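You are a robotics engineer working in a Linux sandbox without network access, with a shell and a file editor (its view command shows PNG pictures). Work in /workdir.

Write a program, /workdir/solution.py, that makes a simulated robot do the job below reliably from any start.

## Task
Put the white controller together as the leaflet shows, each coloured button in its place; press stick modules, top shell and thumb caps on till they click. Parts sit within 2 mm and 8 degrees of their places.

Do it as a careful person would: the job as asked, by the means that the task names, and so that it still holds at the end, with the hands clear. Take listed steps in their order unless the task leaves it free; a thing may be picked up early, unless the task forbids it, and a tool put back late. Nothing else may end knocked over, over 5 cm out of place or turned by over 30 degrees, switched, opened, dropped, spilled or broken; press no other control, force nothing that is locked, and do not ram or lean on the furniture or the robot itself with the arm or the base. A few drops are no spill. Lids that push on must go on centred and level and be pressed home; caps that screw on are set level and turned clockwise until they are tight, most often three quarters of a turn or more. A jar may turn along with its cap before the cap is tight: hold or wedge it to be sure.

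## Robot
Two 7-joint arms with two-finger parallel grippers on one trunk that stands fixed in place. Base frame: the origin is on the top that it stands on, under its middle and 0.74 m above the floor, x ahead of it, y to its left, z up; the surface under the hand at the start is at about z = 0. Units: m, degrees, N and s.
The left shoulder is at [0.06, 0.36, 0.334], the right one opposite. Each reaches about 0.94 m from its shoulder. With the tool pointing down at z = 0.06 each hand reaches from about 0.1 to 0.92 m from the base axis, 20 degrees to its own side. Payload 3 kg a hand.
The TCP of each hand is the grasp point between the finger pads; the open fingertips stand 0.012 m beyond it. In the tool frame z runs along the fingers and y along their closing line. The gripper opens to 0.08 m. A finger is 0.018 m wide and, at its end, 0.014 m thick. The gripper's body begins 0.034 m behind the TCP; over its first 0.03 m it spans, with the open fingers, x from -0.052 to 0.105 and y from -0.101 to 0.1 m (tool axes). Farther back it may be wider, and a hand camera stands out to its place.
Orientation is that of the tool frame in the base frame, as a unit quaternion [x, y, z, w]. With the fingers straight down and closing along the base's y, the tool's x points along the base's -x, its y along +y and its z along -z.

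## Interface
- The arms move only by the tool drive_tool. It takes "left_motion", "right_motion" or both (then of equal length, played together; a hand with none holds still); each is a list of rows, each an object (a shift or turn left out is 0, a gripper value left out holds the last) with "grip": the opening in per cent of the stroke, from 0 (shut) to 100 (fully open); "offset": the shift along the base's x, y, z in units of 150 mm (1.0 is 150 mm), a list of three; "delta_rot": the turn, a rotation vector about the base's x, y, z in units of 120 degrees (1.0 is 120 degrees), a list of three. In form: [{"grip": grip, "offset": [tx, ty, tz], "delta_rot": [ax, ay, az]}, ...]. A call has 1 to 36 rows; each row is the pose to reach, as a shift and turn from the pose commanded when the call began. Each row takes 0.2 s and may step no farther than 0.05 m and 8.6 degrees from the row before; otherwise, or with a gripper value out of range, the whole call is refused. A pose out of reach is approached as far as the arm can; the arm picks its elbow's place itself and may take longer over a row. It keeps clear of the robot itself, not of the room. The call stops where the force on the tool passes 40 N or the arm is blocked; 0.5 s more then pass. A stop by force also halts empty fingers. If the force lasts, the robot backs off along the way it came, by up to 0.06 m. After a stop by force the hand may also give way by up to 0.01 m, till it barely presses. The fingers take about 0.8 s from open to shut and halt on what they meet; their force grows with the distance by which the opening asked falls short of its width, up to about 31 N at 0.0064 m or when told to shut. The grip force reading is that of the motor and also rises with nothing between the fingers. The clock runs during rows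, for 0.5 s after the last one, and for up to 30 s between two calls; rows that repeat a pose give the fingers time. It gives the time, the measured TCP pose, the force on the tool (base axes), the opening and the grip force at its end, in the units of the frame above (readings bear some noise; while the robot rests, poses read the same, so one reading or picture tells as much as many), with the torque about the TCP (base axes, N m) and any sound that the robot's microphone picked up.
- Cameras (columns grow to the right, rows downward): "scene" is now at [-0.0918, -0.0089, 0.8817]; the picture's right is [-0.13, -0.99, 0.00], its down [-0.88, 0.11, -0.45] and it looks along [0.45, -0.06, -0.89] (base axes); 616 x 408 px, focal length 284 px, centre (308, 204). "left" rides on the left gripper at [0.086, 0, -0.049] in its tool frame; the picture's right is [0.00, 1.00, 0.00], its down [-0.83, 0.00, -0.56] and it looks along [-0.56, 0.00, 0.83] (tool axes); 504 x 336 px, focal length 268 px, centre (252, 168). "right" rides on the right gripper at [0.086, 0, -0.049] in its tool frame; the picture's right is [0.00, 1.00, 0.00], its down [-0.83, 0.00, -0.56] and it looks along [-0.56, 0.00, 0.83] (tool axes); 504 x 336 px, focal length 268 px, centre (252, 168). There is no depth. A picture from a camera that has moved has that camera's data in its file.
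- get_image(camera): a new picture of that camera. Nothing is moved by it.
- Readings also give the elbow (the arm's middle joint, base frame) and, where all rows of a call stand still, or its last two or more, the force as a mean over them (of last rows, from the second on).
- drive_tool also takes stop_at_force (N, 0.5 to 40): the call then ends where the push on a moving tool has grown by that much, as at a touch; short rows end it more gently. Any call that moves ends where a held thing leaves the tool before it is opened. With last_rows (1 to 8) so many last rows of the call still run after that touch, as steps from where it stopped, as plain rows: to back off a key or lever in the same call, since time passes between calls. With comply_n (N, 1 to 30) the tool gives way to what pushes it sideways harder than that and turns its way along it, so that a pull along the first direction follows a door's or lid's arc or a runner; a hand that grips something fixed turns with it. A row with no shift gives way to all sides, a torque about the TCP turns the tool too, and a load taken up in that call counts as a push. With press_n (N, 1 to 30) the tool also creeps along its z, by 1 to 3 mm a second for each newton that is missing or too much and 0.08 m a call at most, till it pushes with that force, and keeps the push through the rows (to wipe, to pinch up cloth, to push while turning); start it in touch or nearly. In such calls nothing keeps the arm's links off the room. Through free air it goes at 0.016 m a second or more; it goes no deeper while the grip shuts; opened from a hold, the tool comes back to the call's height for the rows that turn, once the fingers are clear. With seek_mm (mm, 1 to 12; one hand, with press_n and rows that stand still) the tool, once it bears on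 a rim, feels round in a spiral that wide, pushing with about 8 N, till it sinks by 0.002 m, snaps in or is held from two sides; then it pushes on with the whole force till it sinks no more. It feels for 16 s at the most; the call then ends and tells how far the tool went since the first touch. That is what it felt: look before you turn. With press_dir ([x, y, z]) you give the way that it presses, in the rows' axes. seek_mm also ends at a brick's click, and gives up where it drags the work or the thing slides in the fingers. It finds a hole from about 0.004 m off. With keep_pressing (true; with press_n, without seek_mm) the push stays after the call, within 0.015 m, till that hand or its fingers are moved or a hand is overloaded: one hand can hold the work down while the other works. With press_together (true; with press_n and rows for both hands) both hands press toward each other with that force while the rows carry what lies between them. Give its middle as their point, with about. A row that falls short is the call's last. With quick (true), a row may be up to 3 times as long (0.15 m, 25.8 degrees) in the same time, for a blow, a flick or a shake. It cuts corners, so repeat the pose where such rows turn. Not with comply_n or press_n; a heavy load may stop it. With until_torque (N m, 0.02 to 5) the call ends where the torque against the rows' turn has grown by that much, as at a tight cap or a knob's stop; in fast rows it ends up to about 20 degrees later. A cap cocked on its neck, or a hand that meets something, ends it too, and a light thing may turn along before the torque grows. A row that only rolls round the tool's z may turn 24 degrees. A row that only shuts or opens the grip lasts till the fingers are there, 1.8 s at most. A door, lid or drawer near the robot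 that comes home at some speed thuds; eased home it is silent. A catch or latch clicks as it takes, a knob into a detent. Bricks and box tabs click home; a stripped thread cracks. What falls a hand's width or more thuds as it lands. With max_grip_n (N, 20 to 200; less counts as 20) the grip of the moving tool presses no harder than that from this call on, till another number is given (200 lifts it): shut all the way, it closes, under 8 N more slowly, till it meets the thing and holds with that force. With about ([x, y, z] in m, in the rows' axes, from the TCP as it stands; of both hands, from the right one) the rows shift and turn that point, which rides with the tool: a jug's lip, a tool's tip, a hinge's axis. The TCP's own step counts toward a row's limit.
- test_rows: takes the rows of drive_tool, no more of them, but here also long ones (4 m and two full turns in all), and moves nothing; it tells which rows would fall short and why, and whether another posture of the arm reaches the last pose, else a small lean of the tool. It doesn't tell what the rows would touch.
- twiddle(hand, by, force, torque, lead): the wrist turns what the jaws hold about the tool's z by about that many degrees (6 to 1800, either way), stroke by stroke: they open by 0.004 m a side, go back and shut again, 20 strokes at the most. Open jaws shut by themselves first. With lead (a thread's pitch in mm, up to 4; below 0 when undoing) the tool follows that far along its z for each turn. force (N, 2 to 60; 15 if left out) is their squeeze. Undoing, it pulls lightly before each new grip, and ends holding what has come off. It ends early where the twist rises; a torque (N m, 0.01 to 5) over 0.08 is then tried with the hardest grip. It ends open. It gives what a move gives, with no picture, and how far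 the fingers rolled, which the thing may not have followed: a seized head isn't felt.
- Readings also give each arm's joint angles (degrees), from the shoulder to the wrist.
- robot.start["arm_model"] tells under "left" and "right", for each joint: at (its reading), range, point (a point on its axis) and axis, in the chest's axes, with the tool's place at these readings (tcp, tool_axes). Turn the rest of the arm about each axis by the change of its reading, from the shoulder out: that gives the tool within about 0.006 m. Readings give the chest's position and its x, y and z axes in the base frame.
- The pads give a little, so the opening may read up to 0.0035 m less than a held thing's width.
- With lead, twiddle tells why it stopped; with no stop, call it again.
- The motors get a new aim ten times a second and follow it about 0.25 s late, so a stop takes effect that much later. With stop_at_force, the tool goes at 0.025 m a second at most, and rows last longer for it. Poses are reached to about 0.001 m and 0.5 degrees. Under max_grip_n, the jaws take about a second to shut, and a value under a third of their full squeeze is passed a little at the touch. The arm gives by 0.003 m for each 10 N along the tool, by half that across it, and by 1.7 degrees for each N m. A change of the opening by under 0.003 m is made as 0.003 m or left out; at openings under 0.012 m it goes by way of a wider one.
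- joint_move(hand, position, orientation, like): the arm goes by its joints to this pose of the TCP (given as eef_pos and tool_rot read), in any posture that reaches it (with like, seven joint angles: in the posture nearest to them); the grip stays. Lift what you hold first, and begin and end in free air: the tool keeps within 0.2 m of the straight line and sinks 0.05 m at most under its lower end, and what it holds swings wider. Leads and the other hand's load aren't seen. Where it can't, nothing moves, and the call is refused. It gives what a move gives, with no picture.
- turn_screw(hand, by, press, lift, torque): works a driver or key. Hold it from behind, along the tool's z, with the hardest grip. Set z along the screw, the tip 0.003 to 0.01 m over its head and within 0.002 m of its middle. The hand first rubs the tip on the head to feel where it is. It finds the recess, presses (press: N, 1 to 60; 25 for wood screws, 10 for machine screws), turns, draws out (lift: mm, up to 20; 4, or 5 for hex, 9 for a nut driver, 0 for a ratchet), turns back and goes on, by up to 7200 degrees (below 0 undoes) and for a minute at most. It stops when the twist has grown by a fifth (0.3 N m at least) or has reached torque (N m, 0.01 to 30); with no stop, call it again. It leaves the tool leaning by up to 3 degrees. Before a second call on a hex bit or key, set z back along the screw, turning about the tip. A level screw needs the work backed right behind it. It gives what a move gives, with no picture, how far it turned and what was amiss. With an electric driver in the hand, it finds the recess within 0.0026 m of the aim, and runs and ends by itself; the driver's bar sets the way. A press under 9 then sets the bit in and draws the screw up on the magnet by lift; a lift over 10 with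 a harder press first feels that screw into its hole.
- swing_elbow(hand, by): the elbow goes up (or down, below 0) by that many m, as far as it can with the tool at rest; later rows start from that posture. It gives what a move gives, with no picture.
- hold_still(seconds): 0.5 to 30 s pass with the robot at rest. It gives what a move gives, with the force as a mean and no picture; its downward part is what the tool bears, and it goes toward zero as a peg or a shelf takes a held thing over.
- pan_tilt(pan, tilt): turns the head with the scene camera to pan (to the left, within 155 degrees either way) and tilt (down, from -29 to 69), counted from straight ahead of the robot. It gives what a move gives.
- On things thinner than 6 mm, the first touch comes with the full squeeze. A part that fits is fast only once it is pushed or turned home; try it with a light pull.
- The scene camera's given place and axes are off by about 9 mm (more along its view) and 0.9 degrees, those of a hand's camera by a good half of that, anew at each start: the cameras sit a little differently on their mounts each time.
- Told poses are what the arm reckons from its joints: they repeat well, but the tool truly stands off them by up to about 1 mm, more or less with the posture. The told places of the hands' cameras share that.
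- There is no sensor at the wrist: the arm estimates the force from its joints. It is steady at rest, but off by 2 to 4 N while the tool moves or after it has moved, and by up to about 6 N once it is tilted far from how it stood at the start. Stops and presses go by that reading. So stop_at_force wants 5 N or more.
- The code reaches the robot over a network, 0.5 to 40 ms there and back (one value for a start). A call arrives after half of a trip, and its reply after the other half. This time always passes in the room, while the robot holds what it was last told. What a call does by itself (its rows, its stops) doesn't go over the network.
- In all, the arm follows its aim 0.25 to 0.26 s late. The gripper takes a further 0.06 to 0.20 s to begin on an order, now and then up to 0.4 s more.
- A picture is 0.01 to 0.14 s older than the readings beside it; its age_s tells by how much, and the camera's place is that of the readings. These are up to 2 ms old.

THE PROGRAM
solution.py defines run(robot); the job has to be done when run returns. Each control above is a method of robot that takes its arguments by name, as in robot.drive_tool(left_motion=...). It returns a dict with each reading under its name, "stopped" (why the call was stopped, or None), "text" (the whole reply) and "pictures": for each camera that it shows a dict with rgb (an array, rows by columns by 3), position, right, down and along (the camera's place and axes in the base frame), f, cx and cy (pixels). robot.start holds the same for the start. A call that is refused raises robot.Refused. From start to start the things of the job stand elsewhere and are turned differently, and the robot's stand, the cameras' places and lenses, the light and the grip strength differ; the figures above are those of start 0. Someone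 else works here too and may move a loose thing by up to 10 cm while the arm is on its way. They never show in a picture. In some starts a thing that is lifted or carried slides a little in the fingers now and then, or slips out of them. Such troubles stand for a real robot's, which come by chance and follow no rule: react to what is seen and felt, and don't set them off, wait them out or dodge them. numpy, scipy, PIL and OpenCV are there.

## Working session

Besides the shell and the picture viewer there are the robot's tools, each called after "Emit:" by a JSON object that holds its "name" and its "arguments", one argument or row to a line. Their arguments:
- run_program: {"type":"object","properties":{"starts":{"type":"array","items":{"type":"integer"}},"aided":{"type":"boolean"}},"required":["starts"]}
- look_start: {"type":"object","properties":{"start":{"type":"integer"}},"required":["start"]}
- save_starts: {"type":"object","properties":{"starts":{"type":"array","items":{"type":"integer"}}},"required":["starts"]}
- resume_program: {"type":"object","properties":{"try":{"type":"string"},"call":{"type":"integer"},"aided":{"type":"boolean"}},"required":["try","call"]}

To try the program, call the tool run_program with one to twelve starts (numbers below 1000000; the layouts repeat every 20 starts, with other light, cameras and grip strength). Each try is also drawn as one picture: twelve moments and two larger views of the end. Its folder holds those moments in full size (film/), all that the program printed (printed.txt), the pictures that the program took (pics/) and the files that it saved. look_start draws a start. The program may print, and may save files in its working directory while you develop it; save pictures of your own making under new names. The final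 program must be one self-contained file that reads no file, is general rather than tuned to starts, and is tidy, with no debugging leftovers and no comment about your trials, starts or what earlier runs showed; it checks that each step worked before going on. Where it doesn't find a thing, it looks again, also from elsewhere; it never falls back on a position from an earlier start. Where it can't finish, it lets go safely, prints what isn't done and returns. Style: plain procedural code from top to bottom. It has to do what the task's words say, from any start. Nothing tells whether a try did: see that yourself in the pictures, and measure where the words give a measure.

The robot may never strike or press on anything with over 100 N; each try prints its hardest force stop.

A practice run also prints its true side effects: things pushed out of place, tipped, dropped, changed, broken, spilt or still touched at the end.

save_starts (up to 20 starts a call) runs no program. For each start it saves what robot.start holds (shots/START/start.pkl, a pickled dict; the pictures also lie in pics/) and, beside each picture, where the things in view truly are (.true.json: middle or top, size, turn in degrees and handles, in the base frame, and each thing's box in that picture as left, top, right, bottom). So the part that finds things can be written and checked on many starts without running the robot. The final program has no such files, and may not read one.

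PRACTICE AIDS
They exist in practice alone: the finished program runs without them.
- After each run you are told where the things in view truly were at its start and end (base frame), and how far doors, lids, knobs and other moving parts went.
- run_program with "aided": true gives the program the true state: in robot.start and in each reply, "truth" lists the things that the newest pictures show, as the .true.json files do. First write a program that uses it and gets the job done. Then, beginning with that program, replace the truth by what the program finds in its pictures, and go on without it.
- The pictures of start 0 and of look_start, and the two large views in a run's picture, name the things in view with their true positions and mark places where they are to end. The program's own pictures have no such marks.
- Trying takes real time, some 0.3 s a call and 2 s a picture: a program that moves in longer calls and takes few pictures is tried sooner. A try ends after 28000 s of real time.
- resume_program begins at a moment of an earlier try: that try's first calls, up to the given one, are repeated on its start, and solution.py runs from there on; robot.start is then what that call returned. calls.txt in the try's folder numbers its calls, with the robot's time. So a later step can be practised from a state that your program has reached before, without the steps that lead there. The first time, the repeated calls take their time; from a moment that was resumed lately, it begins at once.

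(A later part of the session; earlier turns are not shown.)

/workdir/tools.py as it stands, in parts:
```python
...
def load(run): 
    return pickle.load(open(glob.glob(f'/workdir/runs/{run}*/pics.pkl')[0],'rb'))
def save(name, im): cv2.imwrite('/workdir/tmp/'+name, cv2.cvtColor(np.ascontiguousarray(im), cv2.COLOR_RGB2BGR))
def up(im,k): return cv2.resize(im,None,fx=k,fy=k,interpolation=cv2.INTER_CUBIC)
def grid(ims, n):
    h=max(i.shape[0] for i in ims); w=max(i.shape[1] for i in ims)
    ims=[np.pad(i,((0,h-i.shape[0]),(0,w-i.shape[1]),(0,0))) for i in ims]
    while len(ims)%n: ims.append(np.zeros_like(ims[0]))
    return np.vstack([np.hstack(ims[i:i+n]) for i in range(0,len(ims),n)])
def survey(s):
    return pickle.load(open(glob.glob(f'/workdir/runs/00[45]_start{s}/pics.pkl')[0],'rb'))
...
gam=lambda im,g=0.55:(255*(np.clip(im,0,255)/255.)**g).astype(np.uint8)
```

```bash
cd /workdir && sed "s/'stopped in row [0-9]* (right hand)': \"[^\"]*\"//; s/'t': '[0-9.]*'//; s/\(\.[0-9][0-9]\)[0-9]\{6,\}/\1/g" runs/011_start14/printed.txt | grep -v "in hand free\|  open \|lifted\|hover #" | head -n 118 | cut -c1-200; python - <<'EOF'
from dev import *
A=load('011'); ims=[]
for p in [p for p in A if p['name']=='check']:
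    ims.append(gam(p['rgb'],0.7)[::-1,::-1])
save('h.png',grid(ims,3))
EOF
```

```text
6 direction pad
  found [ 395.95 -293.88   -0.85] -148.14 0.63
    at grasp 0 [-0.15 -0.12  0.25  0.27  0.31  0.05] #13 [ 395.8 -294.    17.4] F [-1.6, -1.3, -0.6] gap 0.032 0.0 {}
    closed #15 [ 395.8 -294.    17.4] F [-1.4, -0.2, -0.5] gap 0.0232 35.1 {}
  closed [-0.91 -0.21 18.19] -179.92 0.67
  in hand [-1.06 -0.23 18.18] [0.02 0.01 0.09] 0.60
  ref [0.32 0.21 0.05] 0.03 0.67
    above 5 [ 0.01 -0.47  5.5  -0.09 -0.15 -0.35] #27 [342.3  71.2  46.6] F [-0.3, 0.5, -1.4] gap 0.0232 35.0 {}
    down True [ 0.61  0.23 -1.5  -0.09 -0.15 -0.35] #28 [342.9  71.9  39.6] F [-1.2, 0.2, 0.3] gap 0.0232 35.4 {}
    released #30 [342.9  71.9  39.5] F [-1.2, -0.5, -0.1] gap 0.0304 0.1 {}
  result [-42.     5.12  15.18] [-0.38  0.05  0.31] 0.65
7 button pad
  found [ 373.23 -195.16    7.29] -89.96 0.67
    at grasp 1 [ 0.17 -0.24  0.01 -0.    0.16 -0.36] #44 [ 373.4 -195.4   22.3] F [-1.1, -1.2, -0.8] gap 0.0472 0.1 {}
    closed #46 [ 373.4 -195.4   22.2] F [-1.1, -1.2, -0.9] gap 0.0384 35.1 {}
  closed [-0.71 -0.21 14.87] -179.24 0.69
  in hand [-0.8  -0.24 14.83] [ 0.17 -0.21  0.11] 0.71
  ref [ 0.14 -0.13 -0.01] -0.08 0.52
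    above 5 [ 0.04 -0.22  5.08 -0.1   0.05 -0.36] #58 [342.6 -12.8  42.8] F [-1.4, 0.1, -0.1] gap 0.0384 35.0 {}
    down True [ 0.34 -0.32 -0.52 -0.1   0.05 -0.36] #59 [342.9 -12.9  37.2] F [-1.3, -0.1, 2.2] gap 0.0384 34.8 {}
    released #61 [342.7 -12.7  36. ] F [-0.3, -1.5, 0.0] gap 0.0452 0.2 {}
  result [41.75  4.8  15.47] [-0.09  0.13 -0.08] 0.73
8 button
  found [485.9  -46.05  -0.41] -179.96 0.73
    at grasp 0 [-0.1   0.15  0.11  0.23  0.23 -0.03] #72 [485.8 -45.9  18.7] F [-1.2, 0.2, -2.3] gap 0.0172 0.1 {}
    closed #74 [485.9 -45.9  18.7] F [-1.2, 0.2, -2.1] gap 0.0084 35.3 {}
  closed [-0.41 -0.37 19.1 ] -180.04 0.58
  in hand [-0.38 -0.25 19.11] [0.01 0.01 0.  ] 0.85
  ref [-0.05 -0.34 -0.13] 0.04 0.72
    above 5 [ 0.25 -0.43  6.88  0.08 -0.09 -0.12] #86 [330.2 -12.9  50.3] F [-0.7, -0.4, -1.0] gap 0.0084 35.0 {}
    down True [ 0.65 -0.03 -0.32  0.08 -0.09 -0.12] #87 [330.6 -12.5  43.1] F [-2.1, -1.5, 2.6] gap 0.0084 34.7 {}
    released #89 [329.6 -12.6  41.9] F [0.0, 0.3, 0.0] gap 0.0152 0.0 {}
  result [42.1  -7.77 17.35] [-0.15  0.06 -0.04] 0.68
9 button
  found [468.49  93.92   7.12] 89.79 0.73
    at grasp 0 [ 0.21 -0.01 -0.12 -0.11  0.   -0.03] #105 [472.2  93.9  26. ] F [-0.8, -2.6, -0.7] gap 0.0172 0.1 {}
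    closed #107 [472.3  93.9  26.1] F [-0.8, -2.6, -0.6] gap 0.0084 35.4 {}
  closed [ 3.72 -0.04 18.98] 89.92 0.71
  in hand [ 3.66 -0.1  18.99] [ 0.01 -0.02 -0.  ] 0.73
  ref [-0.16 -0.13  0.13] 0.41 0.65
    above 5 [-0.13  0.49  8.52 -0.72  0.22 -0.07] #120 [338.7   1.   52.1] F [-2.0, 0.9, 25.7] gap 0.0084 35.3 {}
    down False [ 0.47  0.09  9.72 -0.38 -0.01 -0.18] #121 [339.3   0.6  53.3] F [-2.0, -1.0, 6.5] gap 0.0084 35.3 {'stopped': 'stopped in row 4 (ri', , }
    seek [ 1.07 -1.21  9.82 -0.03 -0.12 -0.76] #122 [339.9  -0.7  53.4] F [-0.5, 1.1, 5.8] gap 0.0084 34.7 {, 'the right tool went since the first touch': '[0.0007, -0.0012, 0.0]'}
joints allow a turn about the tool's z of: [290.0, -130.0]
the right tool went since the first touch: [0.0007, -0.0012, 0.0]
chest position: [-0.0, -0.0001, 0.3341]
chest axes: [[1.0, 0.0, 0.0001], [0.0, 1.0, 0.0], [-0.0001, 0.0, 1.0]]
head pan, tilt: [4.4, 60.8]
stops so far: 1, the hardest at 40 N
    released #124 [339.9   0.   54.5] F [-1.8, -0.2, 0.5] gap 0.0152 0.2 {}
  result [29.87  4.6  17.88] [0.31 0.05 0.33] 0.56
10 button
  found [461.63   7.89   6.88] 89.59 0.74
    at grasp 0 [-0.13  0.03  0.32  0.11  0.11  0.75] #136 [465.    7.9  26.2] F [-3.5, 1.9, -0.8] gap 0.0172 0.0 {}
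    closed #138 [465.    7.9  26.1] F [-3.3, 1.9, -0.7] gap 0.0084 34.7 {}
  closed [ 3.09 -0.32 19.23] 89.04 0.78
  in hand [ 3.27 -0.12 19.23] [ 0.01 -0.03  0.  ] 0.81
  ref [-0.58 -0.22  0.1 ] 0.09 0.62
    above 5 [ 0.18  0.18  8.06  0.78 -0.18  0.64] #151 [351.8 -12.1  51.8] F [-0.9, -6.2, 32.3] gap 0.008 35.0 {}
    down False [ 0.38  0.28  9.26  0.56 -0.29  0.64] #152 [352. -12.  53.] F [-1.9, -0.5, 6.9] gap 0.008 34.9 {'stopped': 'stopped in row 3 (ri', , }
    seek [-0.12 -0.22  9.26  0.21  0.16  0.07] #153 [351.5 -12.5  53. ] F [1.6, -1.6, 6.8] gap 0.008 35.0 {, 'the right tool went since the first touch': '[-0.0005, -0.0004, 0.0]'}
oints allow a turn about the tool's z of: [300.0, -120.0]
the right tool went since the first touch: [-0.0005, -0.0004, 0.0]
chest position: [-0.0, -0.0001, 0.3341]
chest axes: [[1.0, 0.0, 0.0001], [0.0, 1.0, 0.0], [-0.0001, 0.0, 1.0]]
head pan, tilt: [4.4, 60.8]
stops so far: 1, the hardest at 40 N
    released #155 [351.5 -12.   54.2] F [0.8, -1.0, 2.6] gap 0.0152 0.0 {}
  result [41.48 16.62 17.52] [-0.11  0.19  0.  ] 0.45
11 button
  found [353.03 -89.98   6.89] -90.18 0.74
    at grasp 0 [ 0.45  0.18 -0.19 -0.08  0.24  1.32] #168 [353.5 -86.3  25.7] F [-1.3, 0.1, -1.0] gap 0.0172 0.0 {}
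    closed #170 [353.5 -86.3  25.7] F [-1.3, 0.1, -1.1] gap 0.0084 34.9 {}
  closed [ 2.62 -0.17 18.79] -181.32 0.77
  in hand [ 2.73 -0.27 18.78] [-0.03 -0.02  0.01] 0.69
  ref [-0.61  0.76  0.09] 0.02 0.63
    above 5 [ 0.74  0.34 10.22  0.84  0.2   1.21] #182 [342.8 -20.5  53.5] F [-1.5, -0.3, 12.7] gap 0.0084 34.5 {}
    down False [ 0.44  0.54 11.02  0.59  0.28  1.21] #183 [342.5 -20.3  54.3] F [-0.7, -0.5, 5.4] gap 0.0084 35.1 {'stopped': 'stopped in row 4 (ri', , }
    seek [ 1.54 -6.26  5.62  0.59  0.28  1.62] #184 [343.6 -27.1  48.9] F [-1.0, -2.1, 2.0] gap 0.0084 34.8 {'stopped': 'stopped in row 2 (ri', , 'the right tool went since the first touch': '[0.0009,
0054]
chest position: [-0.0, -0.0001, 0.3341]
chest axes: [[1.0, 0.0, 0.0], [0.0, 1.0, 0.0], [0.0, 0.0, 1.0]]
head pan, tilt: [4.4, 60.8]
stops so far: 2, the hardest at 40 N
stopped in row 2 (right hand): it sank and bears again, or is held from two sides; the commanded pose is now the measured one
    released #186 [343.7 -27.1  49.5] F [-2.1, -1.2, 0.5] gap 0.0152 0.5 {}
  result [53.26  3.69 17.56] [-0.48  0.22 -0.08] 0.43
12 top shell
  found [419.93 210.33   7.04] -89.91 0.72
    at grasp 0 [ 0.27  0.17 -0.04 -0.16 -0.    0.24] #202 [420.2 210.5  25. ] F [0.9, 0.3, -0.9] gap 0.066 0.1 {}
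    closed #204 [420.4 210.3  25. ] F [-2.2, -0.9, -1.0] gap 0.0576 35.4 {}
  closed [ 0.36 -0.12 17.93] -180.19 0.72
  in hand [ 0.45 -0.11 17.89] [-0.11 -0.13  0.02] 0.66
  ref [ 0.11  0.74 -0.05] -0.07 0.34
    above 1 [ 0.15  0.08 11.91  0.02  0.    0.02] #211 [337.9  30.5  49.4] F [-0.4, -1.0, -1.1] gap 0.0576 34.9 {}
    down False [ 1.15  0.08  2.51 -0.47  0.    0.02] #212 [338.9  30.5  40. ] F [-1.6, 1.1, 0.1] gap 0.0576 34.5 {'stopped': 'stopped in row 17 (r', , }
    press [ 0.95 -0.02  2.41 -0.22 -0.08  0.02] #213 [338.7  30.4  39.9] F [0.5, -1.6, 4.5] gap 0.0576 34.8 {}
    press [ 0.85  0.48  1.51 -0.3   0.    0.1 ] #214 [338.6  30.9  39. ] F [-1.8, -3.1, 9.5] gap 0.0576 34.5 {}
    press [ 0.75  0.48  1.41 -0.22 -0.08  0.1 ] #215 [338.5  30.9  38.9] F [-0.4, -1.3, 12.2] gap 0.0576 35.0 {}
    press [ 0.85  0.58  1.21 -0.14  0.    0.1 ] #216 [338.6  31.   38.7] F [-1.2, -2.5, 18.6] gap 0.0576 34.5 {}
    press [0.95 0.68 0.81 0.02 0.   0.1 ] #217 [338.7  31.1  38.3] F [-1.9, -4.0, 24.7] gap 0.0576 35.3 {}
    press [1.05 0.98 0.41 0.18 0.   0.1 ] #218 [338.8  31.4  37.9] F [-3.1, -5.5, 29.4] gap 0.0576 34.7 {}
    released #221 [338.3  30.8  39.9] F [-1.7, -0.4, -1.8] gap 0.0644 0.1 {}
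  result [-0.21  0.8  15.15] [ 0.55 -0.56  0.19] 0.79
13 cap
  found [275.05 -83.89   7.09] -90.07 0.70
    at grasp 5 [-0.15 -0.51  0.51  0.24 -0.08 -0.09] #240 [274.9 -84.4  24.6] F [-1.2, 0.7, -1.4] gap 0.0276 0.1 {}
    closed #242 [274.7 -84.5  25. ] F [-1.6, -0.3, 0.9] gap 0.0108 35.3 {}
  closed [ 0.25 -0.75 17.93] -179.97 0.43
  in hand [ 0.59 -1.84 17.94] [ 0.01 -0.01 -0.  ] 0.46
  ref [-0.12 -0.21  0.03] -0.02 0.79
    above 3 [ 0.11 -0.16 10.18  0.2   0.15  0.07] #251 [324.6  45.   66.1] F [-1.0, 0.7, -2.0] gap 0.0176 35.0 {}
    down False [0.21 0.14 2.48 0.2  0.15 0.07] #252 [324.7  45.3  58.4] F [-0.9, 0.8, -0.9] gap 0.0176 35.5 {'stopped': 'stopped in row 14 (r', , }
    press [0.41 0.34 2.28 0.2  0.15 0.07] #253 [324.9  45.5  58.2] F [-1.6, -0.2, 3.6] gap 0.0176 34.7 {}
    press [0.51 0.44 2.08 0.2  0.15 0.07] #254 [325.   45.6  58. ] F [-3.9, -2.8, 10.0] gap 0.0176 35.2 {}
    press [0.51 0.14 1.08 0.28 0.07 0.07] #255 [325.   45.3  57. ] F [-2.0, -2.0, 13.0] gap 0.0176 34.7 {, 'heard': 'snap'}
    press [0.61 0.34 0.98 0.45 0.07 0.07] #256 [325.1  45.5  56.9] F [-2.7, -2.7, 18.0] gap 0.0176 34.7 {}
    press [ 0.81  0.64  0.88  0.53 -0.01 -0.09] #257 [325.3  45.8  56.8] F [-3.8, -4.2, 23.6] gap 0.0176 34.6 {}
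```

View /workdir/tmp/h.png

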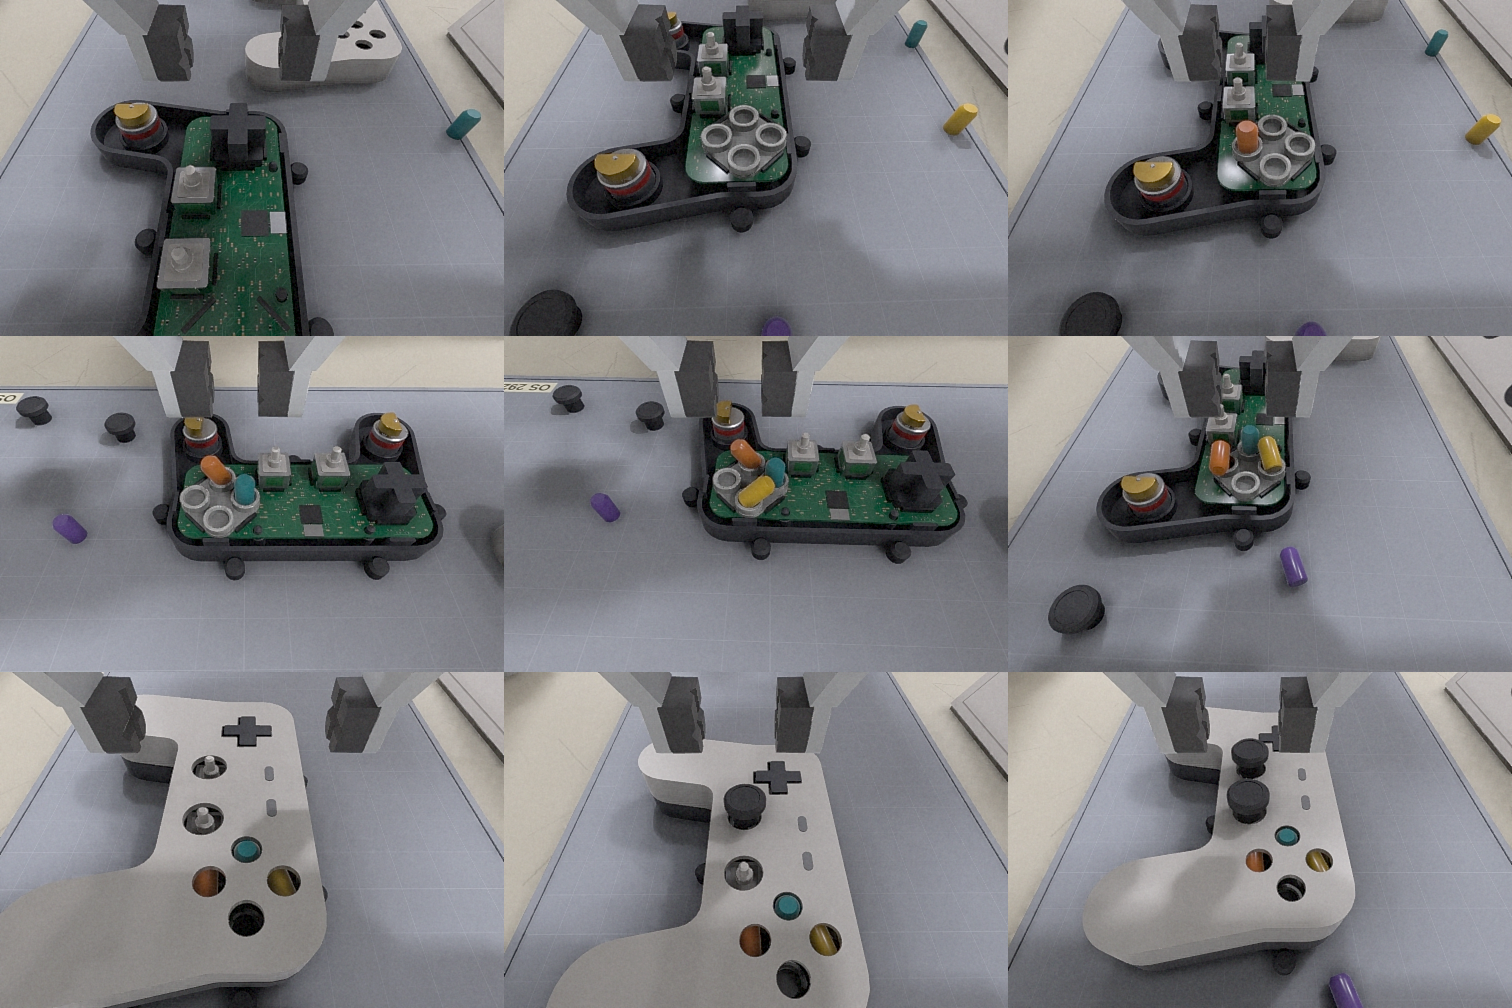

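```bash
cd /workdir && python - <<'EOF'
from dev import *
A=load('011'); ims=[]
for p in A[-14:]:
    print(p['name'],p['read']['right_joint angles'],p['read']['right_finger_gap'],p['read']['t'])
    if p['name'] in ('open','closed','hover','seated'): ims.append(up(gam(p['rgb'],0.6)[::-1,::-1][:130,190:340],2.5))
save('h.png',grid(ims,4))
EOF
```

```text
pickA [13.0, 14.0, 34.9, 156.6, -34.2, 14.1, -9.5] 0.0496 521.9
pickB [16.5, 15.0, 24.5, 160.0, -45.1, 8.6, -4.8] 0.0496 523.2
open [23.2, 19.0, 16.5, 157.7, -53.2, 6.5, 2.0] 0.0276 531.9
closed [23.0, 18.9, 16.7, 157.8, -53.0, 6.6, 1.8] 0.0108 533.1
hover [14.1, 21.8, 38.6, 139.2, -30.5, 26.4, -11.9] 0.0108 538.0
seated [18.7, 26.5, 32.8, 137.6, -36.4, 23.2, -7.6] 0.0176 552.9
check [13.7, 20.6, 39.4, 139.3, -28.9, 27.2, -12.8] 0.0248 557.2
pickA [5.2, 6.9, 37.0, 167.9, -33.4, 7.5, -15.0] 0.0488 560.5
pickB [16.9, 10.7, 13.5, 168.0, -60.7, 2.8, 0.7] 0.0488 562.0
open [28.0, 16.0, 1.2, 163.8, -75.1, 0.3, 14.1] 0.0268 566.1
closed [28.0, 15.9, 1.2, 163.8, -75.1, 0.3, 14.0] 0.0104 567.5
hover [13.9, 17.7, 36.5, 144.3, -27.0, 23.5, -16.1] 0.0104 572.7
seated [19.2, 23.3, 29.6, 142.5, -34.9, 19.8, -10.7] 0.0176 591.3
check [12.4, 16.8, 38.2, 144.5, -25.0, 24.0, -18.1] 0.0244 595.2
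```

View /workdir/tmp/h.png

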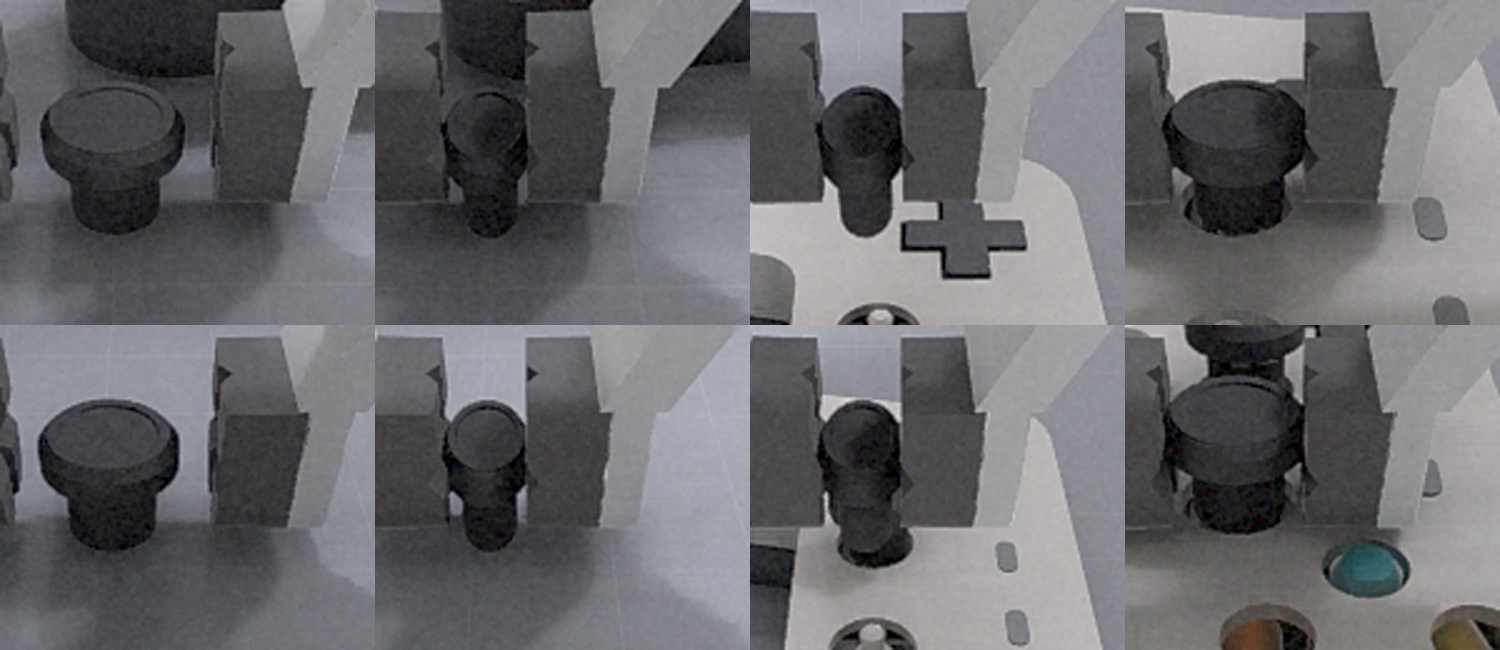

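```bash
cd /workdir
python - <<'EOF'
from dev import *
ims=[]
for s in (3,7,10,12,16,18):
    P=survey(s); ims.append(P[4]['rgb'][::-1,::-1])
    if s==3: print([(p['position'],p['along']) for p in P[3:]], P[4].keys(), P[4]['read'].keys())
for s in (3,10,18): ims.append(survey(s)[5]['rgb'][::-1,::-1])
save('h.png',grid(ims,3))
EOF
```

```text
[(array([0.4 , 0.15, 0.3 ]), array([ 0.07, -0.  , -1.  ])), (array([ 0.4 , -0.05,  0.3 ]), array([ 0.07, -0.  , -1.  ])), (array([ 0.4 , -0.25,  0.3 ]), array([ 0.07, -0.  , -1.  ])), (array([ 0.29, -0.27,  0.17]), array([ 0.16, -0.  , -0.99])), (array([ 0.29, -0.12,  0.17]), array([ 0.17, -0.  , -0.99])), (array([0.29, 0.03, 0.17]), array([ 0.16, -0.  , -0.99])), (array([0.29, 0.2 , 0.17]), array([ 0.16, -0.  , -0.99])), (array([0.43, 0.2 , 0.17]), array([ 0.16,  0.  , -0.99])), (array([0.43, 0.03, 0.17]), array([ 0.16,  0.01, -0.99])), (array([ 0.43, -0.12,  0.17]), array([ 0.16, -0.01, -0.99])), (array([ 0.43, -0.27,  0.17]), array([ 0.16,  0.  , -0.99]))] dict_keys(['position', 'right', 'down', 'along', 'f', 'cx', 'cy', 'age_s', 'rgb', 'name', 'truth', 'read']) dict_keys(['stopped', 'text', 'taken'])
```

View /workdir/tmp/h.png

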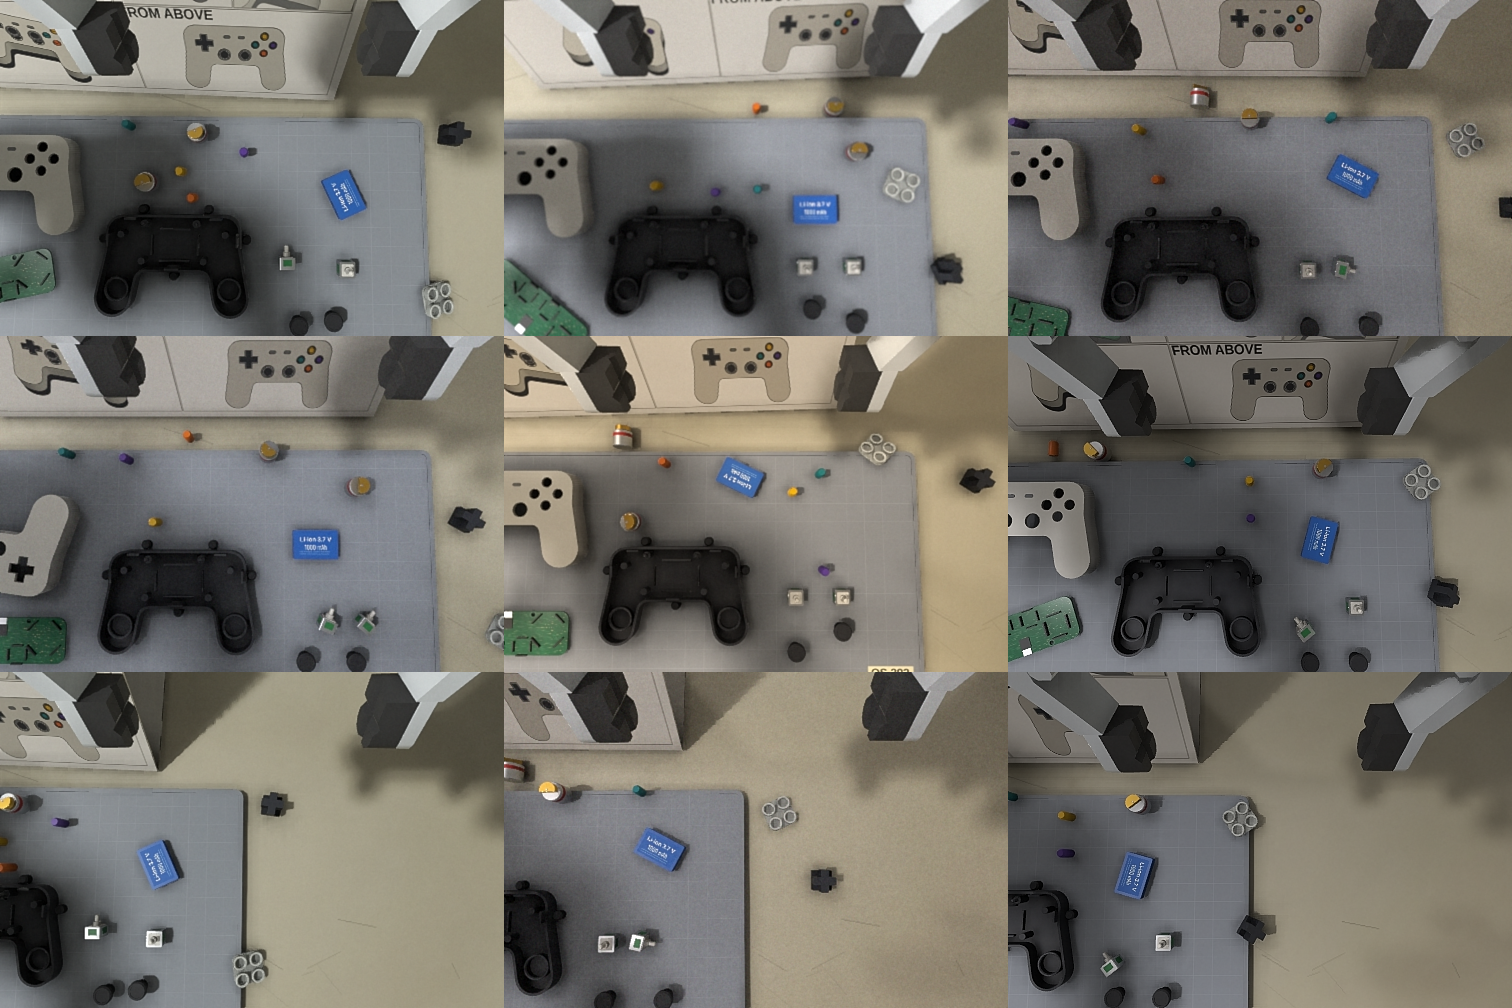

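```bash
cd /workdir && ls && ls src exp
```

```text
ba.py
cal0.npy
dev.py
exp
lib0.py
lib1.py
m1.py
m2.py
m3.py
mk.sh
mount008.npy
mount009.npy
pics
rec.py
runs
shots
solution.py
src
start0
sweep.py
tmp
tools.py
exp:
e1.py
e2.py
e3.py

src:
0_head.py
a_geom.py
b_models.py
c_fit.py
d_arm.py
```

```bash
cd /workdir && cat src/0_head.py src/a_geom.py src/b_models.py
```

```text
from types import SimpleNamespace

import cv2
import numpy as np
from numpy.linalg import inv, norm
from scipy import ndimage
from scipy.optimize import least_squares
from scipy.spatial.transform import Rotation

VOXEL = 0.4
EDGE_WEIGHT = 1.0
SIDE = {'left': 1, 'right': -1}
DOWN = np.diag([-1.0, 1.0, -1.0, 1.0])
CAMERA = np.array([[0, -0.8271, -0.5621, 86], [1, 0, 0, 0], [0, -0.5621, 0.8271, -49], [0, 0, 0, 1]])
state = SimpleNamespace(mount={'left': CAMERA, 'right': CAMERA, 'scene': np.eye(4)})
# ---------------------------------------------------------------- geometry

def frame(position=(0, 0, 0), rotvec=(0, 0, 0)):
    """A 4 x 4 pose from a shift (mm) and a rotation vector (degrees)."""
    pose = np.eye(4)
    pose[:3, :3] = cv2.Rodrigues(np.radians(np.asarray(rotvec, float)))[0]
    pose[:3, 3] = position
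    return pose


def flat(x, y, z=0.0, yaw=0.0):
    return frame((x, y, z), (0, 0, yaw))


def apply(pose, points):
    return np.asarray(points, float) @ pose[:3, :3].T + pose[:3, 3]


def rotvec_of(pose):
    return Rotation.from_matrix(pose[:3, :3]).as_rotvec(degrees=True)


def yaw_of(pose):
    return np.degrees(np.arctan2(pose[1, 0] - pose[0, 1], pose[0, 0] + pose[1, 1]))


def tilt_of(pose):
    return np.degrees(np.arccos(np.clip(pose[2, 2], -1, 1)))


def heading(vector):
    return np.degrees(np.arctan2(vector[1], vector[0]))


def wrap(angle, period=360.0):
    return (angle + period / 2) % period - period / 2


def unit(vectors):
    return vectors / np.maximum(norm(vectors, axis=-1, keepdims=True), 1e-9)


def nudged(pose, change, pivot=(0, 0, 0)):
    """The pose shifted by change[:3] and turned by change[3:6] about one of its own points, in the outer axes."""
    centre = apply(pose, pivot)
    return frame(centre + change[:3], change[3:6]) @ frame(-centre) @ pose


# ---------------------------------------------------------------- shapes of the parts

def rounded(corners):
    """The outline through corners (x, y, radius), listed anticlockwise."""
    corners = np.array(corners, float)
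    points = []
    for before, (x, y, radius), after in zip(np.roll(corners, 1, 0), corners, np.roll(corners, -1, 0)):
        into, out = unit(np.array([x, y]) - before[:2]), unit(after[:2] - [x, y])
        bend = wrap(heading(out) - heading(into))
        inward = np.sign(bend) * np.array([-into[1], into[0]])
        centre = [x, y] - into * radius * np.tan(np.radians(abs(bend)) / 2) + inward * radius
        for share in np.linspace(0, 1, int(abs(bend) / 10) + 2 if radius else 1):
            angle = np.radians(heading(-inward) + share * bend)
            points.append(centre + radius * np.array([np.cos(angle), np.sin(angle)]))
    points = np.array(points)
    return points[norm(points - np.roll(points, 1, 0), axis=1) > 0.02]


def circle(radius, x=0.0, y=0.0):
    angles = np.linspace(0, 2 * np.pi, 40, endpoint=False)
    return np.c_[x + radius * np.cos(angles), y + radius * np.sin(angles)]


def box(width, depth, x=0.0, y=0.0, yaw=0.0, radius=0.0):
    points = rounded([(i * width / 2, j * depth / 2, radius) for i, j in ((1, -1), (1, 1), (-1, 1), (-1, -1))])
    return points @ flat(0, 0, 0, yaw)[:2, :2].T + [x, y]


def cross(reach, half, x=0.0):
    arm = np.array([[reach, -half], [reach, half], [half, half]])
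    return np.vstack([arm @ flat(0, 0, 0, yaw)[:2, :2].T for yaw in (0, 90, 180, 270)]) + [x, 4 if x else 0]


def inset(outline, by):
    along = unit(unit(np.roll(outline, -1, 0) - outline) + unit(outline - np.roll(outline, 1, 0)))
    return outline + by * np.c_[-along[:, 1], along[:, 0]]


def ribs(x, y, span, length, low, high, yaw=0.0):
    """The four ribs of a square socket, their middles span apart."""
    return [(box(1.5, length, *apply(flat(x, y, 0, yaw + side), (span / 2, 0, 0))[:2], yaw + side), low, high)
            for side in (0, 90, 180, 270)]


def edge_samples(solid, spacing):
    """Rows of point, tangent, the normals of the two faces that meet there, and whether they meet sharply."""
    outline, low, high, rise, bevel = (*solid, 0.0, 0.0)[:5]
    sides = unit(np.roll(outline, -1, 0) - outline) @ [[0, -1, 0], [1, 0, 0]]
    up = np.tile([0.0, 0.0, 1.0], (len(outline), 1))
    slopes = unit(sides * rise + up * bevel)
    rims = [(outline, low, sides, -up), (inset(outline, bevel), high, slopes if rise else sides, up)]
    rows = []
    for rim, z, first, second in rims + ([(outline, high - rise, sides, slopes)] if rise else []):
        loop = np.c_[np.vstack([rim, rim[:1]]), np.full(len(rim) + 1, z)]
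        lengths = np.r_[0, np.cumsum(norm(np.diff(loop, axis=0), axis=1))]
        for s in np.arange(spacing / 2, lengths[-1], spacing):
            k = np.searchsorted(lengths, s) - 1
            tangent = unit(loop[k + 1] - loop[k])
            rows.append(np.r_[loop[k] + tangent * (s - lengths[k]), tangent, first[k], second[k], first[k] @ second[k] < 0.8, GROUP(z)])
    for corner, side, before in zip(outline, sides, np.roll(sides, 1, 0)):
        for z in np.arange(low + 0.9, high - rise - 0.5, spacing) if high - low > 2.5 else ():
            rows.append(np.r_[corner, z, 0, 0, 1, side, before, side @ before < 0.8, 99])
    return np.array(rows)


def build(solids, spacing=1.0):
    """Edge samples and a voxel grid of a part made of prisms: (outline, low, high), and for a bevelled top also
    the bevel's height and width. Clockwise outlines are holes."""
    rows = np.vstack([edge_samples(solid, spacing) + np.r_[np.zeros(13), 100 * k] for k, solid in enumerate(solids)])
    least, most = rows[:, :3].min(0), rows[:, :3].max(0)
    grid = np.zeros(((most - least + 2) / VOXEL).astype(int)[::-1], np.uint8)
    for solid in solids:
        outline, low, high, rise, bevel = (*solid, 0.0, 0.0)[:5]
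        filled = cv2.contourArea(outline.astype(np.float32), True) > 0
        for z, layer in zip(least[2] - 1 + VOXEL * np.arange(len(grid)), grid):
            if low - VOXEL / 2 <= z <= high + VOXEL / 2:
                cut = inset(outline, np.interp(z, [high - rise, high], [0, bevel])) if rise else outline
                cv2.fillPoly(layer, [np.round((cut - least[:2] + 1) / VOXEL * 16).astype(np.int32)], int(filled), shift=4)
    return SimpleNamespace(points=rows[:, :3], tangents=rows[:, 3:6], first=rows[:, 6:9], second=rows[:, 9:12],
                           sharp=rows[:, 12] > 0, group=rows[:, 13].astype(int), corner=least - 1,
                           grid=ndimage.binary_erosion(grid), middle=(least + most) / 2, size=most - least)


def GROUP(z):
    return int(round(z * 2)) + 4
def make_shapes():
    half = [(35.6, -29, 8), (45.0, -77.3, 18.95), (82.3, -70.0, 18.95), (70, -6.5, 20), (70, 29, 17)]
    outline = rounded(half + [(-x, y, radius) for x, y, radius in half[::-1]])
    lower = [(outline, 0, 12.6), (inset(outline, 2.4)[::-1], 2.9, 12.6)]
    for x in (-58.5, 58.5):
        lower += [(circle(12.6, x, -48), 2.9, 8.5), (circle(10.5, x, -48)[::-1], 2.9, 8.5, 0.8, 0.7)]
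    lower += [(circle(3.5, x, y), 2.9, 13.7) for x, y in ((-54, 9), (54, 9), (-31.8, -18), (31.8, -18))]
    lower += [(circle(3.9, x, 20), 2.9, 13.7) for x in (-30, 24)] + [(circle(1.5, x, 20), 13.7, 19.5) for x in (-30, 24)]
    lower += [(box(32, 1.4, 0, y), 2.9, 6.2) for y in (-19.3, 13.3)] + [(box(1.4, 21, x, -3), 2.9, 6.2) for x in (-24.6, 24.6)]
    lower += [(box(14, 2, 0, -25.3), 9.3, 16.6)] + [(box(12, 2, x, 25.2), 9.3, 16.6) for x in (-44, 44)] + [(box(2, 12, x, 3), 9.3, 16.6) for x in (-66.1, 66.1)]
    top = [(outline, 0, 18.3), (cross(12.8, 4.7, -42)[::-1], 15.7, 18.3)] + [(circle(7.9, x, -13)[::-1], 15.7, 18.3) for x in (-15, 15)]
    top += [(circle(5.5, x, y)[::-1], 15.7, 18.3) for x, y in ((29.5, 4), (54.5, 4), (42, 16.5), (42, -8.5))]
    board = [(box(126.3, 46.3, 0, 0.22, radius=10), 1.3, 3.6)] + [(circle(2.1, x, 20)[::-1], 1.3, 3.6) for x in (-30, 24)]
    board += ribs(-42, 4, 24.6, 15, 3.6, 6.1) + ribs(-15, -13, 18.3, 11, 3.6, 5.6) + ribs(15, -13, 18.3, 11, 3.6, 5.6) + ribs(42, 4, 35.4, 14, 3.6, 6.1, 45)
    board += [(box(11, 11, -3, 11), 3.6, 4.2), (box(9, 6, -3, 20), 3.6, 4.6)]
    weight = circle(8.4)[np.r_[-11:12]] + 0.0
    weight[[0, -1], 0] = -2.0
    motor = [(circle(10), 0, 18, 0.7, 0.7), (circle(10.02), 10.5, 14.2), (weight, 19, 23.5)]
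    module = [(box(16, 16), 0, 11.5), (box(9, 16.1), 3, 10), (box(16.1, 9), 3, 10), (box(12, 12), 11.5, 12), (circle(3.4), 12, 15.5), (circle(2.0), 15.5, 22)]
    pad = [(box(32.7, 32.7, yaw=45, radius=7.4), 0, 2)]
    for x, y in ((12.5, 0), (0, 12.5), (-12.5, 0), (0, -12.5)):
        pad += [(circle(7.2, x, y), 2, 6.3), (circle(5.0, x, y)[::-1], 2, 6.3, 0.8, 0.7)]
    return {'lower shell': build(lower, 2.0), 'top shell': build(top, 2.0), 'board': build(board, 1.5),
            'battery': build([(box(46, 30, radius=0.5), 0, 8)]), 'motor': build(motor), 'module': build(module, 0.7),
            'direction pad': build([(box(22.2, 22.2, radius=1.5), 0, 2.5), (cross(12, 4), 2.5, 18.5)]), 'button pad': build(pad),
            'button': build([(circle(4.5), 0, 17, 2.0, 1.0)], 0.7),
            'cap': build([(circle(6), 0, 10), (circle(9.5), 10, 14.4, 1.5, 1.4)], 0.7)}
```

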